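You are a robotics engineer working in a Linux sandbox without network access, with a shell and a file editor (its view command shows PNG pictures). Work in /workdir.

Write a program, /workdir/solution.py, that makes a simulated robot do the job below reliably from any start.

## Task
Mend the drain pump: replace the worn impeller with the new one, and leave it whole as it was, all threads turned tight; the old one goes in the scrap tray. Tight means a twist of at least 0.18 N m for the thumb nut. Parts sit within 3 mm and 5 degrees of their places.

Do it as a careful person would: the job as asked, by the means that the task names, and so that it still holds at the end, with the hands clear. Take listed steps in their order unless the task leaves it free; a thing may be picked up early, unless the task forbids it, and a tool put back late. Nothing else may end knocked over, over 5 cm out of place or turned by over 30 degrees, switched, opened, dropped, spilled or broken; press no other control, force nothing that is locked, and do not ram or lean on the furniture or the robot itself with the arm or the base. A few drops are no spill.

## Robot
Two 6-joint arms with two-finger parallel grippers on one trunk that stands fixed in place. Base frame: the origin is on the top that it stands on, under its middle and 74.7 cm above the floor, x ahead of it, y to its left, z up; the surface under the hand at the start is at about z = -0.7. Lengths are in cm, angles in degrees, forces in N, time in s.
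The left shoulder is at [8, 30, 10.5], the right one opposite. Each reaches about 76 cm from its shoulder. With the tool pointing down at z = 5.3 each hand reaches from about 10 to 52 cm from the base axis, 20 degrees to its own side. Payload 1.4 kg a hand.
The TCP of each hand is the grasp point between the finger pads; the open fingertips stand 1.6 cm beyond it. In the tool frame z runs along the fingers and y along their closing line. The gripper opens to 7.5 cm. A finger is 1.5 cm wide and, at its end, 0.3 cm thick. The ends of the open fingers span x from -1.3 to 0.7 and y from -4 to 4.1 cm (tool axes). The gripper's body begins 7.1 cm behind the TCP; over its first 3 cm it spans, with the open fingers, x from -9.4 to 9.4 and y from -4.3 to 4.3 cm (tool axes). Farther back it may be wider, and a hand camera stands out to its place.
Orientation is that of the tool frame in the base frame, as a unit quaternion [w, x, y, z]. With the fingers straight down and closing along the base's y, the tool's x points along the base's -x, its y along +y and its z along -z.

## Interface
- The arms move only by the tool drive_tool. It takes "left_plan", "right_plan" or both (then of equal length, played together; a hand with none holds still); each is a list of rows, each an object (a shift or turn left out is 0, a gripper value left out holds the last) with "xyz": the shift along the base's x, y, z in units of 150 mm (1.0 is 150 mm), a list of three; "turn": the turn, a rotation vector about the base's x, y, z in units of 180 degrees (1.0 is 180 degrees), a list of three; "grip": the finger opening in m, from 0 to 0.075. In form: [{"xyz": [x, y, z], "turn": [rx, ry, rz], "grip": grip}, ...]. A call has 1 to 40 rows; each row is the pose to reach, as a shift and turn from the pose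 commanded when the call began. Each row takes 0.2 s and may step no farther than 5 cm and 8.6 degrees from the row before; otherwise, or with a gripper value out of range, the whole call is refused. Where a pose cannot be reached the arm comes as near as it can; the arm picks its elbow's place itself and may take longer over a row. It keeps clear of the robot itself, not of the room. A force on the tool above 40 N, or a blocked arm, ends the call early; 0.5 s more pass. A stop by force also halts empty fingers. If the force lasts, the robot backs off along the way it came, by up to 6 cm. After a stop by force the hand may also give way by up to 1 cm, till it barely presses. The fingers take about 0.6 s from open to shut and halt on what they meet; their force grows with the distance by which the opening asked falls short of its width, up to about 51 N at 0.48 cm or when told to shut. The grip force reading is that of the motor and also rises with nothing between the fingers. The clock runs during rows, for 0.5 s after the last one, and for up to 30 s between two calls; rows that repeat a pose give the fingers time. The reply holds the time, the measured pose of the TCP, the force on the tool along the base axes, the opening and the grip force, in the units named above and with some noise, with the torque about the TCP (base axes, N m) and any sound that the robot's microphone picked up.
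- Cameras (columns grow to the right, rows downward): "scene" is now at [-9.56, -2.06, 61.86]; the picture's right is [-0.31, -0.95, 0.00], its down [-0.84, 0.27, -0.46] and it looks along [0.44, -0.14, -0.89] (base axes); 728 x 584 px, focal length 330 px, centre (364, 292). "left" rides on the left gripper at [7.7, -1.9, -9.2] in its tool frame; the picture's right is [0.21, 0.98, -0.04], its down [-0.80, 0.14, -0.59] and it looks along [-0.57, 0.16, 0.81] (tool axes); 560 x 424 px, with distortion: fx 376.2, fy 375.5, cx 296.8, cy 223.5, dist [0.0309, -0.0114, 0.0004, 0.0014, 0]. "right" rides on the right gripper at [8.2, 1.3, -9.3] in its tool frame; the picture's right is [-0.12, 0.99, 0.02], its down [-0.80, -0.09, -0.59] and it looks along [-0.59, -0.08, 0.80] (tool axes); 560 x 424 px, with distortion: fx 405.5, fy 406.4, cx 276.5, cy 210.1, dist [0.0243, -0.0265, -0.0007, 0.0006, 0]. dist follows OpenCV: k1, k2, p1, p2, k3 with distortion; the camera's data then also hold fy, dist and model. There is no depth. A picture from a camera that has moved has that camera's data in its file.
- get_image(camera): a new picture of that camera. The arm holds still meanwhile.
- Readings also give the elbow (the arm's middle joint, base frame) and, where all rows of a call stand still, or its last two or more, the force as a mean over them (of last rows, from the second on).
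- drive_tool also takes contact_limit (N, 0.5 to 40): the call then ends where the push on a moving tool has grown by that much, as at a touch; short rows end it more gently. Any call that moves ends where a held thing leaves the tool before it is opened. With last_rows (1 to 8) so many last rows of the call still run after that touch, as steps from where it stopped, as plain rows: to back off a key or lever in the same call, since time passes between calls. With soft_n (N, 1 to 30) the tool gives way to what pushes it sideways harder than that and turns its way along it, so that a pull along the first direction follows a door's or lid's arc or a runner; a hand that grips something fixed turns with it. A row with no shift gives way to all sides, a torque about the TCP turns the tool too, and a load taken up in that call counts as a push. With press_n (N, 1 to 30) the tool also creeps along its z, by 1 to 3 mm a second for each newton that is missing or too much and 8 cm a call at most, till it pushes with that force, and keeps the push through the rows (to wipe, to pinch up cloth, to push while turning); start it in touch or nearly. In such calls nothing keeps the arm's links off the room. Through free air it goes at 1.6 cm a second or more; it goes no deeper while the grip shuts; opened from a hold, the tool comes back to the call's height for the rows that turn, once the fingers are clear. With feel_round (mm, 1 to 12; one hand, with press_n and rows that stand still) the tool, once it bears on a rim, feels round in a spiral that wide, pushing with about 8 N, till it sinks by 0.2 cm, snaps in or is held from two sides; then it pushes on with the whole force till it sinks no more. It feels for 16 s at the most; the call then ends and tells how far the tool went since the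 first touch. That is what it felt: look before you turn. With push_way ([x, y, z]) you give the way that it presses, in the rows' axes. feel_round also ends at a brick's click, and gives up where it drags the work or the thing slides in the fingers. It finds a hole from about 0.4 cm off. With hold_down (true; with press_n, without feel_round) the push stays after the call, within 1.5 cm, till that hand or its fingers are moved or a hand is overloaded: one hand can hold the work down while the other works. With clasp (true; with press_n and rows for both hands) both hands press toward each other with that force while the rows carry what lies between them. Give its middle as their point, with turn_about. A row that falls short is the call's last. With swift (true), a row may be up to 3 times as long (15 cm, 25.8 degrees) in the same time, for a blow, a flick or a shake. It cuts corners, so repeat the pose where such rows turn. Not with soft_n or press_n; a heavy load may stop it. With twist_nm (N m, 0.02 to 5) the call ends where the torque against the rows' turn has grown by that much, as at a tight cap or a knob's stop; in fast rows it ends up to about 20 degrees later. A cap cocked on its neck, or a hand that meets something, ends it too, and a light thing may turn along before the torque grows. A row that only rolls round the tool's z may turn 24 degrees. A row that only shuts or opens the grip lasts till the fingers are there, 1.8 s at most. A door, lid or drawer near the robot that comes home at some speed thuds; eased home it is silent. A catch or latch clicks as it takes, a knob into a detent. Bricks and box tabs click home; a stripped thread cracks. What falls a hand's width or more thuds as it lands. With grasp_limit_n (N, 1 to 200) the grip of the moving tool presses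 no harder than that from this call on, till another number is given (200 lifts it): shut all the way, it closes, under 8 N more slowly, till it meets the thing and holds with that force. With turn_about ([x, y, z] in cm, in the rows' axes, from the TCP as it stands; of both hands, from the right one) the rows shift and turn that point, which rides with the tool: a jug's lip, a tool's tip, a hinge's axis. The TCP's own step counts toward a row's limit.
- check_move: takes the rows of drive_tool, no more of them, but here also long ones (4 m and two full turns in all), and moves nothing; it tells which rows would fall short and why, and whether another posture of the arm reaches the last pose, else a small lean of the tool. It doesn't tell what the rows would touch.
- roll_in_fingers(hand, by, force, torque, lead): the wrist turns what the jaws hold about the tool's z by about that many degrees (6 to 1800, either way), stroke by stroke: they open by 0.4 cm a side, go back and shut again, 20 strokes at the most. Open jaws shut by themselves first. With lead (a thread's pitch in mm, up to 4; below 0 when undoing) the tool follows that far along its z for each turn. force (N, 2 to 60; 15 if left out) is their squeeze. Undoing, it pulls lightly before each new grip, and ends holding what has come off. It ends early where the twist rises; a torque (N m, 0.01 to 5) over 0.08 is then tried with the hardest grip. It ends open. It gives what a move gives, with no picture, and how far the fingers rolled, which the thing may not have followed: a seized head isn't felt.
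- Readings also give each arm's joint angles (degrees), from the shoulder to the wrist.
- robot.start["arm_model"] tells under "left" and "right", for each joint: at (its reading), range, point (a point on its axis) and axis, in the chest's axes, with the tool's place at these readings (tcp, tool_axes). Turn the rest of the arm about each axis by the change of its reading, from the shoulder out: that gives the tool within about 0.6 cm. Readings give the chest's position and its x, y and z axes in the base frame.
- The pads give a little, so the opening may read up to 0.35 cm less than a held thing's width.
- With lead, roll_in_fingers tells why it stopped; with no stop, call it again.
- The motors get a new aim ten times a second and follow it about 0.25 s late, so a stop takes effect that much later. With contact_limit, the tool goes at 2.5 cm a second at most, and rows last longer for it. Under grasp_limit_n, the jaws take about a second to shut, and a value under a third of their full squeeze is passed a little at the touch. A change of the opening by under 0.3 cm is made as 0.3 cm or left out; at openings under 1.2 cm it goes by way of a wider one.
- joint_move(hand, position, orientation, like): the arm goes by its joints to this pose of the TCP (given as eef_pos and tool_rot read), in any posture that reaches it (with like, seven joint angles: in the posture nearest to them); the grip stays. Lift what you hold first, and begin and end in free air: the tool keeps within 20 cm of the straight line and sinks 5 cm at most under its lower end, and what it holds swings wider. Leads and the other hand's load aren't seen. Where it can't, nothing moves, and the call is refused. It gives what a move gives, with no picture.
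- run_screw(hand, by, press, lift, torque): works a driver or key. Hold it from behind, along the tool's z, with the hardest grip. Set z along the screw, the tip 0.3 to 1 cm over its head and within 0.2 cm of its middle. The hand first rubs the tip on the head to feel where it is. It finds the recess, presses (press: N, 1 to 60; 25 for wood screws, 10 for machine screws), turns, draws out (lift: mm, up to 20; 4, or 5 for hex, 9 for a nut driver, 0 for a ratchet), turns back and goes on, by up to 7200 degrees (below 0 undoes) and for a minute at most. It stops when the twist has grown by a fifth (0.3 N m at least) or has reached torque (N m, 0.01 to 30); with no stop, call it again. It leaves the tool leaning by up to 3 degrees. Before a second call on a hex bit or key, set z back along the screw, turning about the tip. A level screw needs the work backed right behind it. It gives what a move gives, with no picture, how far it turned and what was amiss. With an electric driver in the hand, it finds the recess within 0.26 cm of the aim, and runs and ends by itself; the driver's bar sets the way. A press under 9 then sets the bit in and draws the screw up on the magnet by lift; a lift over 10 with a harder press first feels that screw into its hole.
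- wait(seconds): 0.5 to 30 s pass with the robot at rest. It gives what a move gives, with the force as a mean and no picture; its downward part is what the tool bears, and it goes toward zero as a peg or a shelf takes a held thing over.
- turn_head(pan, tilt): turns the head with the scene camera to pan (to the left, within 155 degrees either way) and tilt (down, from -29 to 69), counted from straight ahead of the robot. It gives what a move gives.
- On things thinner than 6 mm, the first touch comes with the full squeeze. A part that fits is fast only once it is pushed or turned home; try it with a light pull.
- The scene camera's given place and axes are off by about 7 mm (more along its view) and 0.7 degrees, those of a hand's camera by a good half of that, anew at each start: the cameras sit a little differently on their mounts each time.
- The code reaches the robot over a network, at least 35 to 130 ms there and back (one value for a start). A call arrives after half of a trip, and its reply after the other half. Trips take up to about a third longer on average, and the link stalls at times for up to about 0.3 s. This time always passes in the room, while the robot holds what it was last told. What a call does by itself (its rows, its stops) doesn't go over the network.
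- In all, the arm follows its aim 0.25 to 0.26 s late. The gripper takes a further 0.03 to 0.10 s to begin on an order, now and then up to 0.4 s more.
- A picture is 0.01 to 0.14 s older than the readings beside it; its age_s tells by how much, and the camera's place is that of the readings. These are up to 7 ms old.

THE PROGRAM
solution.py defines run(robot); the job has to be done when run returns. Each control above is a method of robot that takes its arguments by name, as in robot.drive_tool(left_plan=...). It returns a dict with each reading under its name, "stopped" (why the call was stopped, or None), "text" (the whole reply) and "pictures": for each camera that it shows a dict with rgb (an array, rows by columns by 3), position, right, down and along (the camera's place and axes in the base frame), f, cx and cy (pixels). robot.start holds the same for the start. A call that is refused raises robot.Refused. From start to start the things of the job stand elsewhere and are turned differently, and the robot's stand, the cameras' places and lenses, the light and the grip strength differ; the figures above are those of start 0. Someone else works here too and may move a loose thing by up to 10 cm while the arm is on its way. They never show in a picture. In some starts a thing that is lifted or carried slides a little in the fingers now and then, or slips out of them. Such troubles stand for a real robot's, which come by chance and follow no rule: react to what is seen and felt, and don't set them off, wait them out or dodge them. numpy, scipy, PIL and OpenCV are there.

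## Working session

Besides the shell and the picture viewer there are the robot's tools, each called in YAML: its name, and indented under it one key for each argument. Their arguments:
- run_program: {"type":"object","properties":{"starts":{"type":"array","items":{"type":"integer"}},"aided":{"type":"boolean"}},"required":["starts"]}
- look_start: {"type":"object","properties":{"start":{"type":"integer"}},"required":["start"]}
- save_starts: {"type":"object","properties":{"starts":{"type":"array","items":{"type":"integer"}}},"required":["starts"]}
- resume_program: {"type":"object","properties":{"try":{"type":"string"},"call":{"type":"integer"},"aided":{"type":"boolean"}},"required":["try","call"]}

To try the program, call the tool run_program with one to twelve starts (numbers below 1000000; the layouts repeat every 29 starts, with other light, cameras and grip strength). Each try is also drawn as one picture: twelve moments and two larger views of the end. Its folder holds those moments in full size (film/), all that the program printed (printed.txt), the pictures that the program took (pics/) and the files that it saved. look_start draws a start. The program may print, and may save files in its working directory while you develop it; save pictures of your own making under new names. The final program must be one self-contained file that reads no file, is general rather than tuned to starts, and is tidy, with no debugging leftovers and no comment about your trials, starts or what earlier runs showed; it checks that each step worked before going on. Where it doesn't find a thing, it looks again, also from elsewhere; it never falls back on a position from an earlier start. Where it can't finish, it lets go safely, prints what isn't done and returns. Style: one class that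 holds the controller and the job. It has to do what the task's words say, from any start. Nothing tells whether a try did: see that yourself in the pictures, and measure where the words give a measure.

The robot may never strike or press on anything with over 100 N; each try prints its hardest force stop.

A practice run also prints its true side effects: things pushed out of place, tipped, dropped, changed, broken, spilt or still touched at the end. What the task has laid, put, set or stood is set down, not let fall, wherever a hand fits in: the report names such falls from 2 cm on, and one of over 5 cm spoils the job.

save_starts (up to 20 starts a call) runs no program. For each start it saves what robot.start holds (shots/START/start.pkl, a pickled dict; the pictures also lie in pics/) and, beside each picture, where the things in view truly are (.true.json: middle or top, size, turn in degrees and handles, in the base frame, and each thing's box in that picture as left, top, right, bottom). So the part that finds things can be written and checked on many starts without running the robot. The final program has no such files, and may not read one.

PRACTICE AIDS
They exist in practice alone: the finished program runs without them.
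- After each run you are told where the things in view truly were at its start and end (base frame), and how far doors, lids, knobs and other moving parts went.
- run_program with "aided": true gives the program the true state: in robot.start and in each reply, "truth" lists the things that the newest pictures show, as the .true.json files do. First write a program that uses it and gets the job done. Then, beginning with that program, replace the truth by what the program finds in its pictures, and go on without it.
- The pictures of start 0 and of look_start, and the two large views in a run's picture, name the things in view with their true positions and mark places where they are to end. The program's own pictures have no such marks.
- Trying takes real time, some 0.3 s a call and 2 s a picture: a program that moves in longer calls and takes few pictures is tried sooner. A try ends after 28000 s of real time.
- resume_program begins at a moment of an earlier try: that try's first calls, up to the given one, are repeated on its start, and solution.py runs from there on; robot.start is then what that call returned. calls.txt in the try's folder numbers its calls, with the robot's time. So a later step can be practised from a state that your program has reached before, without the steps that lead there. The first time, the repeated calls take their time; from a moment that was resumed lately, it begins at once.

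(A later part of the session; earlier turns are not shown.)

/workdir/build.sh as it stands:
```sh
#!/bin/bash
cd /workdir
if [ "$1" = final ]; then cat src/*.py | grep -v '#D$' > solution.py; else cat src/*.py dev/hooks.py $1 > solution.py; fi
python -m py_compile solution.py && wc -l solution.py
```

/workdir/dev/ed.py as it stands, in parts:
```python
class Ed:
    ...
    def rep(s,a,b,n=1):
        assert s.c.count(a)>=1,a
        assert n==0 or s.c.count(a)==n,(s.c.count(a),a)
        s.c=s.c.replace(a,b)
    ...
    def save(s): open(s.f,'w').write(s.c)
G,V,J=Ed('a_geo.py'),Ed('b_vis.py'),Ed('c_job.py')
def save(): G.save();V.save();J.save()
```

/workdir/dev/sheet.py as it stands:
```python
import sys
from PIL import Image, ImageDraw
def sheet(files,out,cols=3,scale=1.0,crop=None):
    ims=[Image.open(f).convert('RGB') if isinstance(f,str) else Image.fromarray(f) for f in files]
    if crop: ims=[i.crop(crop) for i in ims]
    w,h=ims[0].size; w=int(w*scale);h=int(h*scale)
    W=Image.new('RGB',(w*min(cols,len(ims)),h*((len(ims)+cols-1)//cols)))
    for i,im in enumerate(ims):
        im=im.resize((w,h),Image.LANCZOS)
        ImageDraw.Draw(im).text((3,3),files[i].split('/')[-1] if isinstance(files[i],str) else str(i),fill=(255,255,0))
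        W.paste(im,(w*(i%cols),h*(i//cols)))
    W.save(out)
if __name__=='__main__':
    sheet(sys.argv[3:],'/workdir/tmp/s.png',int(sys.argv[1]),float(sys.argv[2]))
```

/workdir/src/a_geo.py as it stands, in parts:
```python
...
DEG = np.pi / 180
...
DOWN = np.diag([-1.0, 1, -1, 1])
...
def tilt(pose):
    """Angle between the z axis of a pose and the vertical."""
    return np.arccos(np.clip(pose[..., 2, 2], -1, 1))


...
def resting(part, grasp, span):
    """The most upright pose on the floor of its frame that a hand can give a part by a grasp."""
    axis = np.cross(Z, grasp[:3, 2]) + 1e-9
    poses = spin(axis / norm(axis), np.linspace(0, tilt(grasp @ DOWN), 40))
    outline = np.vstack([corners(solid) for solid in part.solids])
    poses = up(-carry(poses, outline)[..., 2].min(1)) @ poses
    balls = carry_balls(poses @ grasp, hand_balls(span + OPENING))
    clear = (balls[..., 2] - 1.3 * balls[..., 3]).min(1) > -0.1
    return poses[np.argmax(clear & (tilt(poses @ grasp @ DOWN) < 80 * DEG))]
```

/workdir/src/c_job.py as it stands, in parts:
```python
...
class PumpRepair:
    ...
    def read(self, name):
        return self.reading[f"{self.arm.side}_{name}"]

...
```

```bash
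cd /workdir && sed -n 790,1110p src/c_job.py; cat dev/hooks.py; cat dev/ed.py; cat dev/log.sh
```

```text
            motion, match = self.fit([view], [thing], before, np.repeat((0.2, 0.5 * DEG), 3), 6)
            fits.append((motion @ before, match + 0.1))
        else:
            for yaw in range(0, 90, 15) if thing.fold == 4 else [0]:
                thing.pose = before @ spin(Z, yaw * DEG)
                fits.append(self.fit_lying(view, thing))
        thing.last_seen = before
        thing.pose, match = max(fits, key=lambda fit: fit[1])
        self.note("follow", thing.name, match, place(thing.pose) - place(before), _cmp(thing.name, thing.pose, thing.solids))  #D
        if not self.shows(view, thing, match):
            thing.pose = None
            if thing.where == "fallen" or not self.seek(view, thing):
                return np.inf
        return norm(place(thing.pose) - place(before))

    def close_on(self, part):
        self.grip(0)
        if abs(self.read("finger_gap") - part.span) > 0.4:
            self.grip(self.opening(part))
            raise RuntimeError(f"the fingers didn't close on the {part.name}")

    def take(self, part):
        """Take a part off the pump or from where it lies; tells whether the grasp is square."""
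        part.span, square = part.width * self.scale, True
        if part.where == "pump":
            self.reach_into_pump(part)
            if part.name == "thumb nut":
                self.unscrew(part)
        else:
            square = self.reach_for(part)
        part.hold = inv(self.tool()) @ part.pose
        self.close_on(part)
        if square:
            part.hold = shift(-Y * carry(part.hold, [part.tips * Z])[0]) @ part.hold
        if square and part is self.bar:
            part.hold = spin(Z, -np.arctan(part.hold[1, 0] / part.hold[0, 0])) @ part.hold
        self.held, part.where = part, "hand"
        self.rise(part.free, 0.4)
        self.check_hold(self.look())
        return square

    # ------------------------------------------------------------ the nuts

    def stroke(self, nut):
        """The hand's poses, counter-clockwise, over the widest turn that it can give a nut."""
        angles = np.arange(0, 720, 4) * DEG
        poses = self.seat(nut) @ spin(Z, angles) @ self.grasps(nut)[0]
        free = self.room(poses, self.opening(nut) - 0.5, self.things(nut, self.leaflet)) > 0
        free &= self.room(poses, 0, self.obstacles(*self.assembly())) > 0.7
        free &= self.in_reach(poses, 5 * DEG)
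        runs = np.flatnonzero(np.diff(np.r_[0, free, 0])).reshape(-1, 2)
        first, last = max(runs, key=np.ptp, default=(0, 0))
        if last - first < 8:
            raise RuntimeError("there is no room to turn the thumb nut")
        return poses[first:last]

    def swing(self, poses, gap=None, **options):
        """Run along a stroke from where the hand is to its end."""
        here = np.argmin(norm(rotation(poses @ inv(self.aim())), axis=1))
        return self.drive([self.aim(), *poses[here:][::-5][::-1]], gap, swift=True, **options)

    def unscrew(self, nut):
        """Turn a nut back till a light pull lifts it."""
        stroke, turns = self.stroke(nut), 0
        self.note("stroke", 4 * len(stroke))  #D
        while turns < 2 * THREAD / PITCH:
            poses = up(min(turns * PITCH, THREAD)) @ stroke
            self.swing(poses[::-1], self.opening(nut) - 0.5)
            self.close_on(nut)
            self.swing(poses)
            turns += (len(stroke) - 1) / 90
            if turns * PITCH > THREAD + 0.02:
                before = self.tool()[2, 3]
                self.rise(0.9, 0.3)
                self.note("pull", turns, self.tool()[2, 3] - before)  #D
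                if self.tool()[2, 3] - before > 0.4:
                    nut.pose = self.tool() @ inv(self.grasps(nut)[0])
                    return
                self.rise(-0.9)
        raise RuntimeError("the thumb nut doesn't come off")

    def screw_tight(self, nut):
        """Run a nut down its stud till it resists, then tighten it."""
        stroke, turns, snug = self.stroke(nut), 0, False
        self.held, nut.where = None, "pump"
        while turns < 2 * THREAD / PITCH:
            nut.pose = up(max(THREAD - turns * PITCH, 0)) @ self.seat(nut)
            poses = nut.pose @ inv(self.seat(nut)) @ stroke
            self.swing(poses, self.opening(nut) - 0.5)
            self.close_on(nut)
            if snug and self.tighten(poses[::-1][:35]):
                return
            snug = self.swing(poses[::-1], twist_nm=0.2) or self.read("wrist_torque")[2] > 0.18
            turns += (len(stroke) - 1) / 90
            self.note("run", turns, bool(snug), self.read("wrist_torque")[2])  #D
        raise RuntimeError("the thumb nut doesn't get tight")

    def tighten(self, poses):
        """Turn a gripped nut on in small steps; tells whether the twist got well over TIGHT."""
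        twists = [0]
        for pose in poses:
            self.drive([pose] * 3)
            twists.append(self.read("wrist_torque")[2])
            if np.mean(twists[-2:]) >= 2.2 * TIGHT:
                break
        self.note("tight", twists[-4:], len(twists))  #D
        return np.sort(twists)[-2:].mean() >= 1.8 * TIGHT

    # ------------------------------------------------------------ putting a part

    def free_poses(self, part):
        """Poses of the held part on the bare top that the arm can give it."""
        space = cv2.distanceTransform(self.bare.astype(np.uint8), cv2.DIST_L2, 3) / 2
        spots = self.on_table(self.cells[::3, ::3][space[::3, ::3] > 2])
        spots = spots[self.inside_rim(spots) > 10]
        poses = (shift(spots)[:, None] @ spin(Z, np.arange(0, 360, 20) * DEG)).reshape(-1, 4, 4)
        poses = poses @ resting(part, inv(part.hold), part.span)
        poses = poses[self.in_reach(up(5) @ poses @ inv(part.hold), 12 * DEG)]
        outline = carry(poses, part_balls(part)[:, :3])[..., :2]
        return poses[lookup(space, 2 * (outline - self.cells[0, 0])[..., ::-1]).min(1) > 0.7]

    def lay_down(self, part):
        """Set the held part on a free piece of the top, in easy reach."""
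        self.map_table(self.overview())
        poses = self.random.permutation(self.free_poses(part))[:1500]
        tools = poses @ inv(part.hold)
        room = self.room(tools, self.opening(part), self.obstacles(), part)
        reach = norm(place(poses) - BASES[self.arm.side], axis=1)
        worth = (np.minimum(room, 2.5) - 0.04 * norm(place(poses) - place(self.pump.pose), axis=1)
                 - 0.3 * abs(self.joints(tools)[:, 5]) - 0.15 * np.maximum(abs(reach - 28) - 7, 0))
        if self.new.pose is not None and self.new is not part:
            worth += 0.3 * np.minimum(clearance(carry_balls(poses, part_balls(part)), [self.new]), 6)
        if not (room > 0.8).any():
            raise RuntimeError(f"there is no free place for the {part.name}")
        best = np.where(room > 0.8, worth, -np.inf).argmax()
        self.note("spot", part.name, len(poses), place(poses[best])[:2], room[best], reach[best], tilt(poses[best]) / DEG, tilt(tools[best] @ DOWN) / DEG)  #D
        self.set_down(part, poses[best], "table")

    def scrap(self, part):
        """Set the held part in the scrap tray."""
        for _ in range(5):
            if self.tray.pose is None:
                self.find(self.tray)
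            upright = np.array([self.tray.pose @ shift((x, 0, TRAY_FLOOR)) @ spin(Z, yaw * DEG) @ inv(part.hold)
                                for x in (-2, 0, 2) for yaw in range(0, 360, 15)])
            tools = up(-5) @ self.leaned(up(5) @ upright)
            worth = (np.minimum(self.room(tools, self.opening(part), self.obstacles(), part), 2)
                     - 2 * tilt(tools @ DOWN) - 0.3 * abs(self.joints(tools)[:, 5]))
            goal = inv(self.tray.pose) @ tools[worth.argmax()]
            self.travel(up(5) @ self.tray.pose @ goal)
            if self.follow(self.tray) < 1:
                self.set_down(part, self.tray.pose @ goal @ part.hold, "tray")
                return
        raise RuntimeError("the scrap tray is not where it was seen")

    def set_down(self, part, pose, where):
        self.travel(up(3) @ pose @ inv(part.hold))
        self.check_hold(self.look())
        tool = shift(place(pose) - place(part.pose)) @ self.tool()
        lowest = carry(tool @ part.hold, part_balls(part)[:, :3])[:, 2].min()
        self.glide(up(self.table.pose[2, 3] + TRAY_FLOOR * (where == "tray") + 0.15 - lowest) @ tool)
        self.touch_down(2)
        part.pose = self.tool() @ part.hold
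        self.note("down", part.name, place(part.pose), self.table.pose[2, 3])  #D
        self.let_go(part, where)
        pose = part.pose
        if tilt(pose) > 40 * DEG or self.follow(part) > 2:
            part.pose = pose
            self.miss(part)
            raise RuntimeError(f"the {part.name} doesn't lie as it was set down")

    def let_go(self, part, where):
        self.held, part.where = None, where
        self.grip(self.opening(part))
        self.rise(part.free)

    def sight_in(self, part):
        """Measure where the held part and the pump are, both in one picture."""
        view = self.look()
        if not (self.check_hold(view) and self.take_bearings(view)):
            raise RuntimeError(f"the {part.name} can't be made out over the pump")

    def line_up(self, part, goal):
        """Hold a part exactly over its seat."""
        for _ in range(3):
            self.glide(goal @ inv(part.hold))
            self.settle(goal @ inv(part.hold), 0.1, place(part.hold))
            self.sight_in(part)
            error = inv(goal) @ self.tool() @ part.hold
            self.note("line up", part.name, place(error), rotation(error) / DEG)  #D
            if norm(place(error)[:2]) < 0.13 and tilt(error) < 2.5 * DEG:
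                return

    def ease_down(self, part, seat, start, end, radius):
        """Lower the held part over its seat, circling; tells the height that it got to."""
        rows = np.arange(1, 300 * radius ** 2 + 4)
        share = rows / len(rows)
        size = radius * np.minimum(np.minimum(0.3 + share, 1), (len(rows) - rows) / 2)
        offsets = np.c_[size * np.cos(rows), size * np.sin(rows), start + (end - start) * share ** 0.7]
        twist = size / STUD * np.sin(rows / 2.3) * (part is self.bar)
        self.drive(seat @ shift(offsets) @ spin(Z, twist) @ inv(part.hold))
        error = inv(seat) @ self.tool() @ part.hold
        self.note("ease", part.name, end, radius, place(error), self.read("ft_force"))  #D
        return error[2, 3]

    def slide_on(self, part, seat, rest):
        """Slide the held part down till it rests; where it catches, line it up anew."""
        height, radii = part.entry * self.scale, [0.12, 0.2, 0.28, 0.2, 0.35, 0.28, 0.35]
        while radii:
            self.line_up(part, seat @ up(height + 0.3))
            aim, radius = height + 0.15, radii.pop(0)
            while True:
                start, aim = aim, max(aim - 0.8, rest - 0.5)
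                height, radius = self.ease_down(part, seat, start, aim, radius), 0.12
                if aim <= rest - 0.5 and height < rest + 0.2:
                    return
                if height > max(aim + 0.35, rest + 0.2):
                    break
        raise RuntimeError(f"the {part.name} doesn't go on")

    def mount(self, part):
        """Fit the held part to its seat on the pump."""
        seats = self.seat(part) @ spin(Z, np.arange(part.fold) * 2 * np.pi / part.fold)
        seat = self.choose(seats, self.rate_at_pump(seats @ inv(part.hold), part), part)
        above = seat @ up(part.free * self.scale + 0.3)
        self.travel(self.leaned(above @ inv(part.hold)))
        self.sight_in(part)
        self.glide(self.leaned(above @ inv(part.hold)))
        self.slide_on(part, seat, {"thumb nut": THREAD, "shaft clip": 0.17}.get(part.name, 0))
        if part is self.clip:
            self.press_home()
        if part.name == "thumb nut":
            self.screw_tight(part)
        part.pose = self.seat(part)
        self.let_go(part, "pump")
        self.check_seat(part)

    def press_home(self):
        """Press the held clip down, harder and harder, till it snaps on."""
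        for steps in range(1, 10):
            self.rise(-0.4, 0.2)
            self.note("press", steps, self.tool()[2, 3], self.read("ft_force"))  #D
            if "snap" in self.reading["text"]:
                return self.rise(0.4 * steps + 0.3)
            if self.read("ft_force")[2] > 32:
                break
        raise RuntimeError("the shaft clip doesn't snap on")

    def check_seat(self, part):
        """See that a part sits in its place on the pump."""
        view = self.look()
        self.take_bearings(view)
        motion, match = self.fit([view], [part], part.pose, np.repeat((0.1, 1.5 * DEG), 3), 3)
        error = inv(part.pose) @ motion @ part.pose
        self.note("seated", part.name, match, place(error), rotation(error) / DEG, _cmp(part.name, part.pose, part.solids))  #D
        askew = max(tilt(error), abs(heading(error)) * (part.fold == 1))
        if not self.shows(view, part, match) or norm(place(error)) > 0.3 or askew > 5 * DEG:
            self.miss(part)
            raise RuntimeError(f"the {part.name} doesn't sit in its place")

    # ------------------------------------------------------------ the whole job

    def back_off(self, part):
        """After a mishap, draw the hand clear of the work and empty it."""
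        if not self.held:
            self.grip(self.opening(part))
        near_pump = norm((place(self.tool()) - place(self.pump.pose))[:2]) < 8
        floor = (self.seat(part) if near_pump else self.table.pose)[2, 3]
        self.rise(max(floor + (part.free + part.tips + 2) * self.scale - self.aim()[2, 3], 0))
        if self.held:
            self.lay_down(part)

    def move(self, part, put):
        """Take a part and put it in its next place, afresh as often as something goes wrong."""
        for attempt in range(8):
            try:
                if attempt:
                    self.back_off(part)
                if self.take(part):
                    return put(part)
            except RuntimeError as mishap:
                print(f"Mishap: {mishap}.")
                self.note("MISHAP", mishap, [f.name for f in _tb.extract_tb(mishap.__traceback__)][1:], place(self.tool()))  #D
        raise RuntimeError(f"the {part.name} could not be put in its place")

    def withdraw(self):
        """Empty the hand and draw it clear of the work, as far as that can be done."""
        for _ in range(3):
            try:
                if self.part:
                    self.back_off(self.part)
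                return self.park()
            except RuntimeError as mishap:
                print(f"Mishap: {mishap}.")

    def run(self):
        covers = [*self.nuts, self.bar, self.housing, self.clip]
        steps = [*((part, self.lay_down, "taken off") for part in covers),
                 (self.worn, self.scrap, "scrapped"),
                 *((part, self.mount, "fitted") for part in (self.new, *covers[::-1]))]
        try:
            self.survey()
            while steps:
                self.part, put, _ = steps[0]
                self.note("=== STEP", self.part.name, put.__name__)  #D
                self.move(self.part, put)
                steps.pop(0)
            print("The pump is mended.")
        except RuntimeError as failure:
            print(f"Stopped because {failure}. Not done:",
                  ", ".join(f"{part.name} {deed}" for part, _, deed in steps))
        self.withdraw()


def run(robot):
    PumpRepair(robot).run()


# ---- dev hooks
import pickle as _pk, time as _time, os as _os, traceback as _tb
np.set_printoptions(precision=2,suppress=True,linewidth=250)
_LOG=open('out.txt','w',buffering=1); _N=[0]; _REC=[]; _TR=[]; _TRUTH=[[]]
def _f(a): return f'{a:.2f}' if isinstance(a,(float,np.floating)) else str(a)
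def _note(self,*a): print(f"[{_N[0]} t{self.reading['time_s']}]",*map(_f,a),file=_LOG)
def _cmp(name,pose,solids):
    pts=np.vstack([corners(s) for s in solids]); c=carry(pose,[(pts.min(0)+pts.max(0))/2])[0]
    T=[t for t in _TRUTH[0] if name in t['name'] and 'centre' in t]
    if not T: return f'at {c}'
    t=min(T,key=lambda t:norm(c-t['centre']))
    return f"at {c} err {c-t['centre']} yaw {np.arctan2(pose[1,0],pose[0,0])/DEG:.1f}/{t['yaw']} tilt {tilt(pose)/DEG:.1f}/{t['tilt']}"
def _trace(self,view,things,motion,others,match,n):
    t=things[0]; p=motion@t.pose
    _TR.append(dict(call=view.call,cam=view.camera,pose=view.pose,match=match,scale=self.scale,things=[(x.name,motion@x.pose) for x in things],others=[(x.name,x.pose) for x in others],tool=self.tool(),gap=self.read('finger_gap')))
    if t.name=='pump': _note(self,'   fit pump',view.camera,match,n,'d',carry(p,[6*Z])[0]-carry(t.pose,[6*Z])[0],rotation(motion)/DEG)
    else: _note(self,'   fit',t.name,view.camera,match,n,'d',place(p)-place(t.pose),rotation(motion)/DEG,_cmp(t.name,p,t.solids))
_call=PumpRepair.call
def _c(self,control,**k):
    _N[0]+=1; r=_call(self,control,**k)
    if r.get('truth'): _TRUTH[0]=r['truth']
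    _REC.append((control,k,{a:({c:{x:y for x,y in p.items() if x!='rgb'} for c,p in b.items()} if a=='pictures' else b) for a,b in r.items()}))
    ex=[l for l in r['text'].split('\n') if not l.startswith(('left_','right_','chest','head ','time_s','right joints','left joints','stops so far'))] if control!='get_image' else []
    if ex: _note(self,'  !!',control,ex)
    return r
_mv=make_view
def make_view(p,pose): v=_mv(p,pose); v.call=_N[0]; return v
PumpRepair.note=_note; PumpRepair.trace=_trace; PumpRepair.call=_c
def run(robot):
    _TRUTH[0]=robot.start.get('truth',[]); job=PumpRepair(robot)
    try: job.run()
    except Exception: _tb.print_exc(file=_LOG); print('CRASH',_tb.format_exc()[-120:])
    finally:
        for t in (job.bar,job.tray,job.new,job.leaflet): _note(job,'end',t.name,None if t.pose is None else _cmp(t.name,t.pose,t.solids))
        _note(job,'cpu',_time.process_time())
        for a in job.arms: a.view=None
        _pk.dump(dict(rec=_REC,tr=_TR,arms=job.arms,pump=job.pump.pose,scale=job.scale,bare=job.bare,truth=robot.start.get('truth'),start=dict(robot.start)),open('log.pkl','wb'))
class Ed:
    def __init__(s,f): s.f='/workdir/src/'+f; s.c=open(s.f).read()
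    def rep(s,a,b,n=1):
        assert s.c.count(a)>=1,a
        assert n==0 or s.c.count(a)==n,(s.c.count(a),a)
        s.c=s.c.replace(a,b)
    def cut(s,a,b,new):
        i=s.c.index(a); j=s.c.index(b,i+1) if b else len(s.c); s.c=s.c[:i]+new+s.c[j:]
    def fn(s,name,new):
        import re
        m=re.search(r'^( *)def '+name+r'\(',s.c,re.M); ind=m.group(1)
        e=re.compile(r'^ {0,%d}[^ \n]'%len(ind),re.M).search(s.c,s.c.index('\n',m.end()))
        j=e.start() if e else len(s.c); tail=s.c[m.start():j]; tail=tail[len(tail.rstrip('\n')):]
        s.c=s.c[:m.start()]+(new.strip('\n')+tail if new else '')+s.c[j:]
    def save(s): open(s.f,'w').write(s.c)
G,V,J=Ed('a_geo.py'),Ed('b_vis.py'),Ed('c_job.py')
def save(): G.save();V.save();J.save()
#!/bin/bash
# compact log view
grep -v -e '] fingers ' -e 'overview' -e ' seek ' -e '  fit ' -e 'travel [0-9]* 0.00' -e '^  ' /workdir/runs/$1/out.txt | sed -e 's/  */ /g; s/\[ /[/g; s/ \]/]/g; s/\([ [-]\)0\./\1./g; s/ t[0-9.]*\]/]/; s/ at \[[^]]*\]//; s/ \(left\|right\) / /' | cut -c1-${2:-170}
```

```bash
cd /workdir && cat > tmp/e7.py <<'EOF'
exec(open('dev/ed.py').read())
G.rep('''    clear = (balls[..., 2] - 1.3 * balls[..., 3]).min(1) > -0.1
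    return poses[np.argmax(clear & (tilt(poses @ grasp @ DOWN) < 80 * DEG))]''','''    clear = (balls[..., 2] - 1.3 * balls[..., 3]).min(1) > -0.1
    return next(iter(poses[clear & (tilt(poses @ grasp @ DOWN) < 80 * DEG)]), poses[-1])''')
save()
EOF
python tmp/e7.py; cat tmp/d3.py; cat dev/x_drop.py; cat dev/lib.py; cat dev/plan.py
```

```text
exec(open('dev/lib.py').read())
for i,(r,j,part,views,T) in enumerate(drops()):
    t0=time.time(); part.pose=pickle.load(open(f'tmp/fall_{i}.pkl','rb')); out=[]
    j.note=lambda *a:out.extend(np.round(x,1) for x in a[2:]) if a[0] in('odd','spot') else 0
    j.overview=lambda:views[1]; j.set_down=lambda *a:0
    try:
        g=j.odd_grasp(part); out.append(j.find_way(part.pose@g@up(-4),7.5,1.5) is not None); part.hold=inv(g); j.held=part; out.append(int(tilt(resting(part,g,part.span))/DEG)); j.lay_down(part)
    except RuntimeError as e: out.append(str(e))
    print(r[9:],part.name[0],int(tilt(part.pose)/DEG),'r%d'%norm(place(part.pose)-BASES[j.arm.side]),'|',*out,'%.0fs'%(time.time()-t0))


# data collection: let parts fall off the pump and look at them
def _run(self):
    self.survey()
    rng=np.random.default_rng(int(abs(self.pump.pose[0,3])*1e5))
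    for nut in self.nuts: self.move(nut,self.lay_down)
    data=[]
    for part in (self.bar,self.housing):
        try:
            self.take(part)
            a=rng.uniform(0,7); r=rng.uniform(0.3,7.5)
            if r>1: self.rise(1.5)
            self.glide(self.leaned(shift((r*np.cos(a),r*np.sin(a),0))@self.aim()@spin(Z,rng.normal()*r*.03)))
            last=self.tool()@part.hold; self.held=None; part.pose=None; part.where='fallen'
            self.grip(self.read('finger_gap')+.4); self.call('wait',seconds=1); self.grip(7.5); self.rise(3)
            views=[self.look(),self.overview()]; tools=[self.tool()]*2
            T=[t for t in _TRUTH[0] if part.name in t['name']]
            for i in range(5):
                spot=np.array(T[0]['centre']) if T else place(last)
                self.inspect(spot,views); views.append(self.look()); tools.append(self.tool())
                T=[t for t in _TRUTH[0] if part.name in t['name']] or T
            print(part.name,round(r,1),T and (carry(inv(self.pump.pose),[T[0]['centre']])[0].round(1),T[0]['tilt']))
            data.append(dict(name=part.name,last=last,truth=T,views=[(v.call,v.camera,v.pose,np.packbits(v.mask)) for v in views],things=[(t.name,t.pose,t.solids) for t in self.things()],wood=dict(self.wood),walls=self.walls,rim=self.rim,strangers=self.strangers,arm=self.arm.side))
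        except RuntimeError as e: print(e); self.held=None
    _pk.dump(data,open('drops.pkl','wb'))
PumpRepair.run=_run
import sys,json,glob,pickle,time
sys.path.insert(0,'/workdir/dev')
from sheet import sheet
exec(''.join(open(f).read() for f in sorted(glob.glob('/workdir/src/*.py'))))
np.set_printoptions(precision=2,suppress=True,linewidth=200)
def shot(s):
    d=pickle.load(open(f'/workdir/shots/{s}/start.pkl','rb')); T=json.load(open(glob.glob(f'/workdir/shots/{s}/pics/*scene.true.json')[0]))
    T=T if isinstance(T,list) else T['things']
    return d,{t['name']:t for t in T}
def yawof(p): return np.arctan2(p[1,0],p[0,0])/DEG
def overlay(view,things,others=(),k=2,col=(0,255,0),im=None,gamma=.8):
    if im is None: im=cv2.resize((255*(view.image/255)**gamma).astype(np.uint8),None,fx=k,fy=k,interpolation=cv2.INTER_CUBIC)
    for u in project(view,visible_edges(view,things,others)[:,:3]): cv2.circle(im,tuple(np.round((u+.5)*k-.5).astype(int).tolist()),1 if k>1 else 0,col,-1)
    return im
class Fake:
    class Refused(Exception): pass
    def __init__(s,d): s.start=d
    def get_image(s,camera): return {'pictures':s.start['pictures']}
PumpRepair.note=PumpRepair.trace=lambda *a:None
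def job(s):
    d,T=shot(s); return PumpRepair(Fake(d)),T
def load(r):
    L=pickle.load(open(f'/workdir/runs/{r}/log.pkl','rb')); last=None; tr=L['truth']; L['read']={}; L['tru']={}
    files=[f for f in sorted(glob.glob(f'/workdir/runs/{r}/pics/*.png'),key=lambda f:int(f.split('/')[-1].split('_')[0])) if '/000_' not in f]; L['file']={}
    for n,(c,k,rep) in enumerate(L['rec'],1):
        if 'left_eef_pos' in rep: last=rep
        if rep.get('truth'): tr=rep['truth']
        if c=='get_image' and files: L['file'][n]=files.pop(0)
        L['read'][n]=last; L['tru'][n]=tr
    return L
def rpose(rep,side):
    p=shift(rep[side+'_eef_pos']); p[:3,:3]=Rotation.from_quat(np.roll(rep[side+'_tool_rot'],-1)).as_matrix(); return p
def centre(name,scale):
    p=np.vstack([corners(s) for s in sized(name,scale)]); return (p.min(0)+p.max(0))/2
def tview(L,t):
    p=dict(L['rec'][t['call']-1][2]['pictures'][t['cam']]); p['rgb']=cv2.imread(L['file'][t['call']])[...,::-1]
    v=make_view(p,t['pose']); v.camera=t['cam']
    if t['cam']!='scene': v.mask=PumpRepair.finger_mask(None,v,t['tool'],t['gap'])
    mk=lambda l:[Record(name=n,pose=p,solids=sized(n,1 if n in('scrap tray','base plate') else t['scale'])) for n,p in l]
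    return v,mk(t['things']),mk(t['others'])

def true_scale(L):
    S={}
    for n in L['tru']:
        for t in L['tru'][n]: S.setdefault(t['name'],t.get('size'))
    a=np.array([S['clamp bar'][0],S['pump housing'][1]]); b=np.array([13,9.89])
    return (((a-.05)/b).max()+((a+.05)/b).min())/2
def crop(L,t,half=70,k=4,ov=True):
    v,th,ot=tview(L,t); im=overlay(v,th,ot,k=k) if ov else cv2.resize((255*(v.image/255)**.8).astype(np.uint8),None,fx=k,fy=k,interpolation=cv2.INTER_CUBIC)
    c=project(v,carry(th[0].pose,[centre(th[0].name,t['scale'])]))[0]
    im=cv2.copyMakeBorder(im,half*k,half*k,half*k,half*k,0); x,y=np.clip(c*k,0,np.array(im.shape[1::-1])-2*half*k).astype(int)
    im=im[y:y+2*half*k,x:x+2*half*k].copy(); cv2.putText(im,f"{t['call']} {t['match']:.2f}",(5,20),0,.6,(255,255,0),2); return im
def tile(ims,n,w=420,f='tmp/s.png'):
    ims=[cv2.resize(i,(w,w*i.shape[0]//i.shape[1]),interpolation=cv2.INTER_AREA) for i in ims]; h=max(i.shape[0] for i in ims)
    ims=[cv2.copyMakeBorder(i,0,h-i.shape[0],0,0,0) for i in ims]; ims+=[0*ims[0]]*(-len(ims)%n)
    cv2.imwrite('/workdir/'+f,np.vstack([np.hstack(ims[i:i+n]) for i in range(0,len(ims),n)])[...,::-1])
_cmp=lambda *a:''
import traceback as _tb
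class Stop(Exception): pass
class Replay(Fake):
    def __init__(s,run,until):
        s.L=load(run); s.n=0; s.until=until; s.start=s.L.get('start') or shot(int(run.split('start')[1]))[0]
    def nxt(s,c):
        if s.n>=s.until: raise Stop
        s.n+=1; c0,k,r=s.L['rec'][s.n-1]; assert c==c0,(s.n,c,c0); r=dict(r)
        if c=='get_image': r['pictures']={a:dict(p,rgb=cv2.imread(s.L['file'][s.n])[...,::-1]) for a,p in r['pictures'].items()}
        return r
    def get_image(s,**k): return s.nxt('get_image')
    def __getattr__(s,c): return lambda **k:s.nxt(c)
def replay(run,until):
    j=PumpRepair(Replay(run,until))
    try: j.run()
    except Stop: pass
    return j
def drops(pat='024_*'):
    for f in sorted(glob.glob(f'/workdir/runs/{pat}/drops.pkl')):
        r=f.split('/')[-2]; L=load(r)
        for d in pickle.load(open(f,'rb')):
            j=PumpRepair(Fake(L['start'])); j.set_scale(L['scale']); j.table.pose=up(L['pump'][2,3]-PLATE); j.bare=L['bare']; j.wood=d['wood']; j.walls=d['walls']; j.rim=d['rim']; j.strangers=d['strangers']
            for a,b in zip(j.arms,L['arms']): a.errors,a.anchor,a.mount=b.errors,b.anchor,b.mount
            j.arm=j.arms[d['arm']=='right']
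            al=[j.leaflet,j.tray,j.pump,j.plate,*j.parts]
            for n,p,s in d['things']:
                t=[t for t in al if t.name==n and t.pose is None][0]; t.pose,t.solids=p,s
            for t in j.parts:
                if t.pose is None or t.pose[2,3]<3: t.where='table'
            part=[t for t in al if t.name==d['name']][0]; part.last_seen=d['last']; part.where='fallen'; views=[]
            for c,cam,pose,m in d['views']:
                p=dict(L['rec'][c-1][2]['pictures'][cam]); p['rgb']=cv2.imread(L['file'][c])[...,::-1]; v=make_view(p,pose); v.camera=cam; v.call=c; v.reading=L['read'][c]
                v.mask=np.unpackbits(m).reshape(v.mask.shape); views.append(v)
            j.reading=L['read'][c]; j.arm.command=j.read_pose(j.arm)
            yield r,j,part,views,d['truth'][0]
# offline planning test: perfect arm, truth in place of vision
exec(open('/workdir/dev/lib.py').read())
import traceback
_cmp=lambda *a:''
ARM_ERRORS[0]=0
class Sim(Fake):
    def __init__(s,d): s.start=d; s.r={k:v for k,v in d.items() if k!='pictures'}; s.least={}; s.rows=0; s.turn=0
    def drive_tool(s,**k):
        side='left' if 'left_plan' in k else 'right'; p0=rpose(s.r,side); P=[p0]; j=s.job
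        for row in k[side+'_plan']:
            P.append(shift(np.array(row['xyz'])*15)@turn(np.array(row['turn'])*np.pi,place(p0))@p0)
            f=3 if k.get('swift') else 1
            if norm(place(P[-1])-place(P[-2]))>5*f or norm(rotation(P[-1]@inv(P[-2])))>8.6*DEG*f: raise s.Refused('row step')
            if 'grip' in row: s.r[side+'_finger_gap']=row['grip']*100 or s.width
        s.rows+=len(P)+1.5
        for t in [j.leaflet,j.trunk,j.walls,j.obstacles()[-1]]:
            n=getattr(t,'name','idle')[:4]; s.least[n]=round(float(min(s.least.get(n,9),clearance(np.concatenate([carry_balls(np.array(P),hand_balls(s.r[side+'_finger_gap'])),arm_balls(link_poses(side,joint_angles(side,np.array(P))))[:,6:]],1),[t]).min()+t.margin)),1)
        s.r[side+'_finger_force']=50; s.r[side+'_eef_pos']=place(P[-1]).copy(); s.r[side+'_tool_rot']=np.roll(Rotation.from_matrix(P[-1][:3,:3]).as_quat(),1)
        s.turn=s.turn+1 if 'twist_nm' in k else s.turn
        return dict(s.r,text='heard: snap',stopped='the torque grew' if 'twist_nm' in k and s.turn%9==0 else None)
class Job(PumpRepair):
    def note(s,*a):
        if a[0]=='travel' and (a[2]<0 or a[1]>40) : s.out.append('T%d/%.1f'%a[1:3])
        if a[0]=='stroke': s.out.append('S%d'%a[1])
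        if a[0]=='spot': s.out.append('%s(%.1f r%d)'%(a[1].split()[-1][:3],a[4],a[5]))
        if a[0].startswith('==='): s.step=a[1:]
    def tp(s,n):
        t=s.T[n]; return shift((*t['centre'][:2],s.z))@spin(Z,t['yaw']*DEG)
    def fit_fingers(s,view):
        if not hasattr(s.arm,'view'): s.arm.view=view
    def overview(s):
        if not hasattr(s,'ov'): s.ov=PumpRepair.overview(s)
        return s.ov
    def look(s):
        if s.held: s.held.pose=s.tool()@s.held.hold
        return Record(pose=s.tool()@s.arm.mount,camera=s.arm.side)
    def fit(s,*a,**k): return SAME,.8
    def find_pump(s,v):
        s.z=s.T['new impeller']['foot_top_z'][0]; s.set_scale(s.T['clamp bar']['size'][0]/13); s.set_pump(up(PLATE)@s.tp('clamp bar')); return True
    def seek(s,v,t):
        t.pose=s.tp(t.name)
        if s.moved and t is (s.new if s.moved>0 else s.tray):
            rng=np.random.default_rng(abs(s.moved)*100+s.no)
            for i in range(99):
                p=shift(10*carry(spin(Z,rng.uniform(0,7)),[X])[0])@t.pose
                if clearance(carry_balls(p[None],part_balls(t)),s.obstacles(t))[0]>1.5 and s.inside_rim([place(p)])>5: t.pose=p; s.out.append(str(place(p)[:2].round())); break
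        return True
    def map_table(s,v):
        s.strangers=[Record(solids=[drum(r,(0,6))],pose=s.tp(n),margin=0) for n,r in (('trim sleeve',3.5),('dust filter',4.5)) if n in s.T]
        p=s.on_table(s.cells).reshape(-1,3)
        s.bare=~hidden(p,place(v.pose),[s.leaflet,s.pump,s.tray,s.new,s.trunk,s.feet,*s.strangers]).reshape(s.bare.shape)
    def close_on(s,p,*a): s.robot.width=p.width*s.scale; PumpRepair.close_on(s,p,*a)
    def touch_down(s,*a): pass
    def shows(s,*a): return 1
    def tighten(s,*a): return True
if __name__=='__main__':
    moved=int(sys.argv[1])
    for n in map(int,sys.argv[2:]) if sys.argv[2:] else range(29):
        d,T=shot(n); r=Sim(d); j=r.job=Job(r); j.T,j.out,j.step,j.moved,j.no=T,[],'',moved,n; t0=time.time()
        try: j.run()
        except RuntimeError as e: j.out.append(f'FAIL {j.step} {e} @{[f.name for f in traceback.extract_tb(e.__traceback__)][2:]}')
        print(n,j.arm.side[0],'%ds'%(r.rows*.2),'cpu%d'%(time.time()-t0),' '.join(f'{k}{v}' for k,v in r.least.items() if v<2),'|',*j.out,flush=True)
```

```bash
cd /workdir && bash build.sh && (OMP_NUM_THREADS=1 timeout 500 python tmp/d3.py > tmp/d3.out 2>&1 &) ; echo ok
```

```text
1717 solution.py
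ok
```

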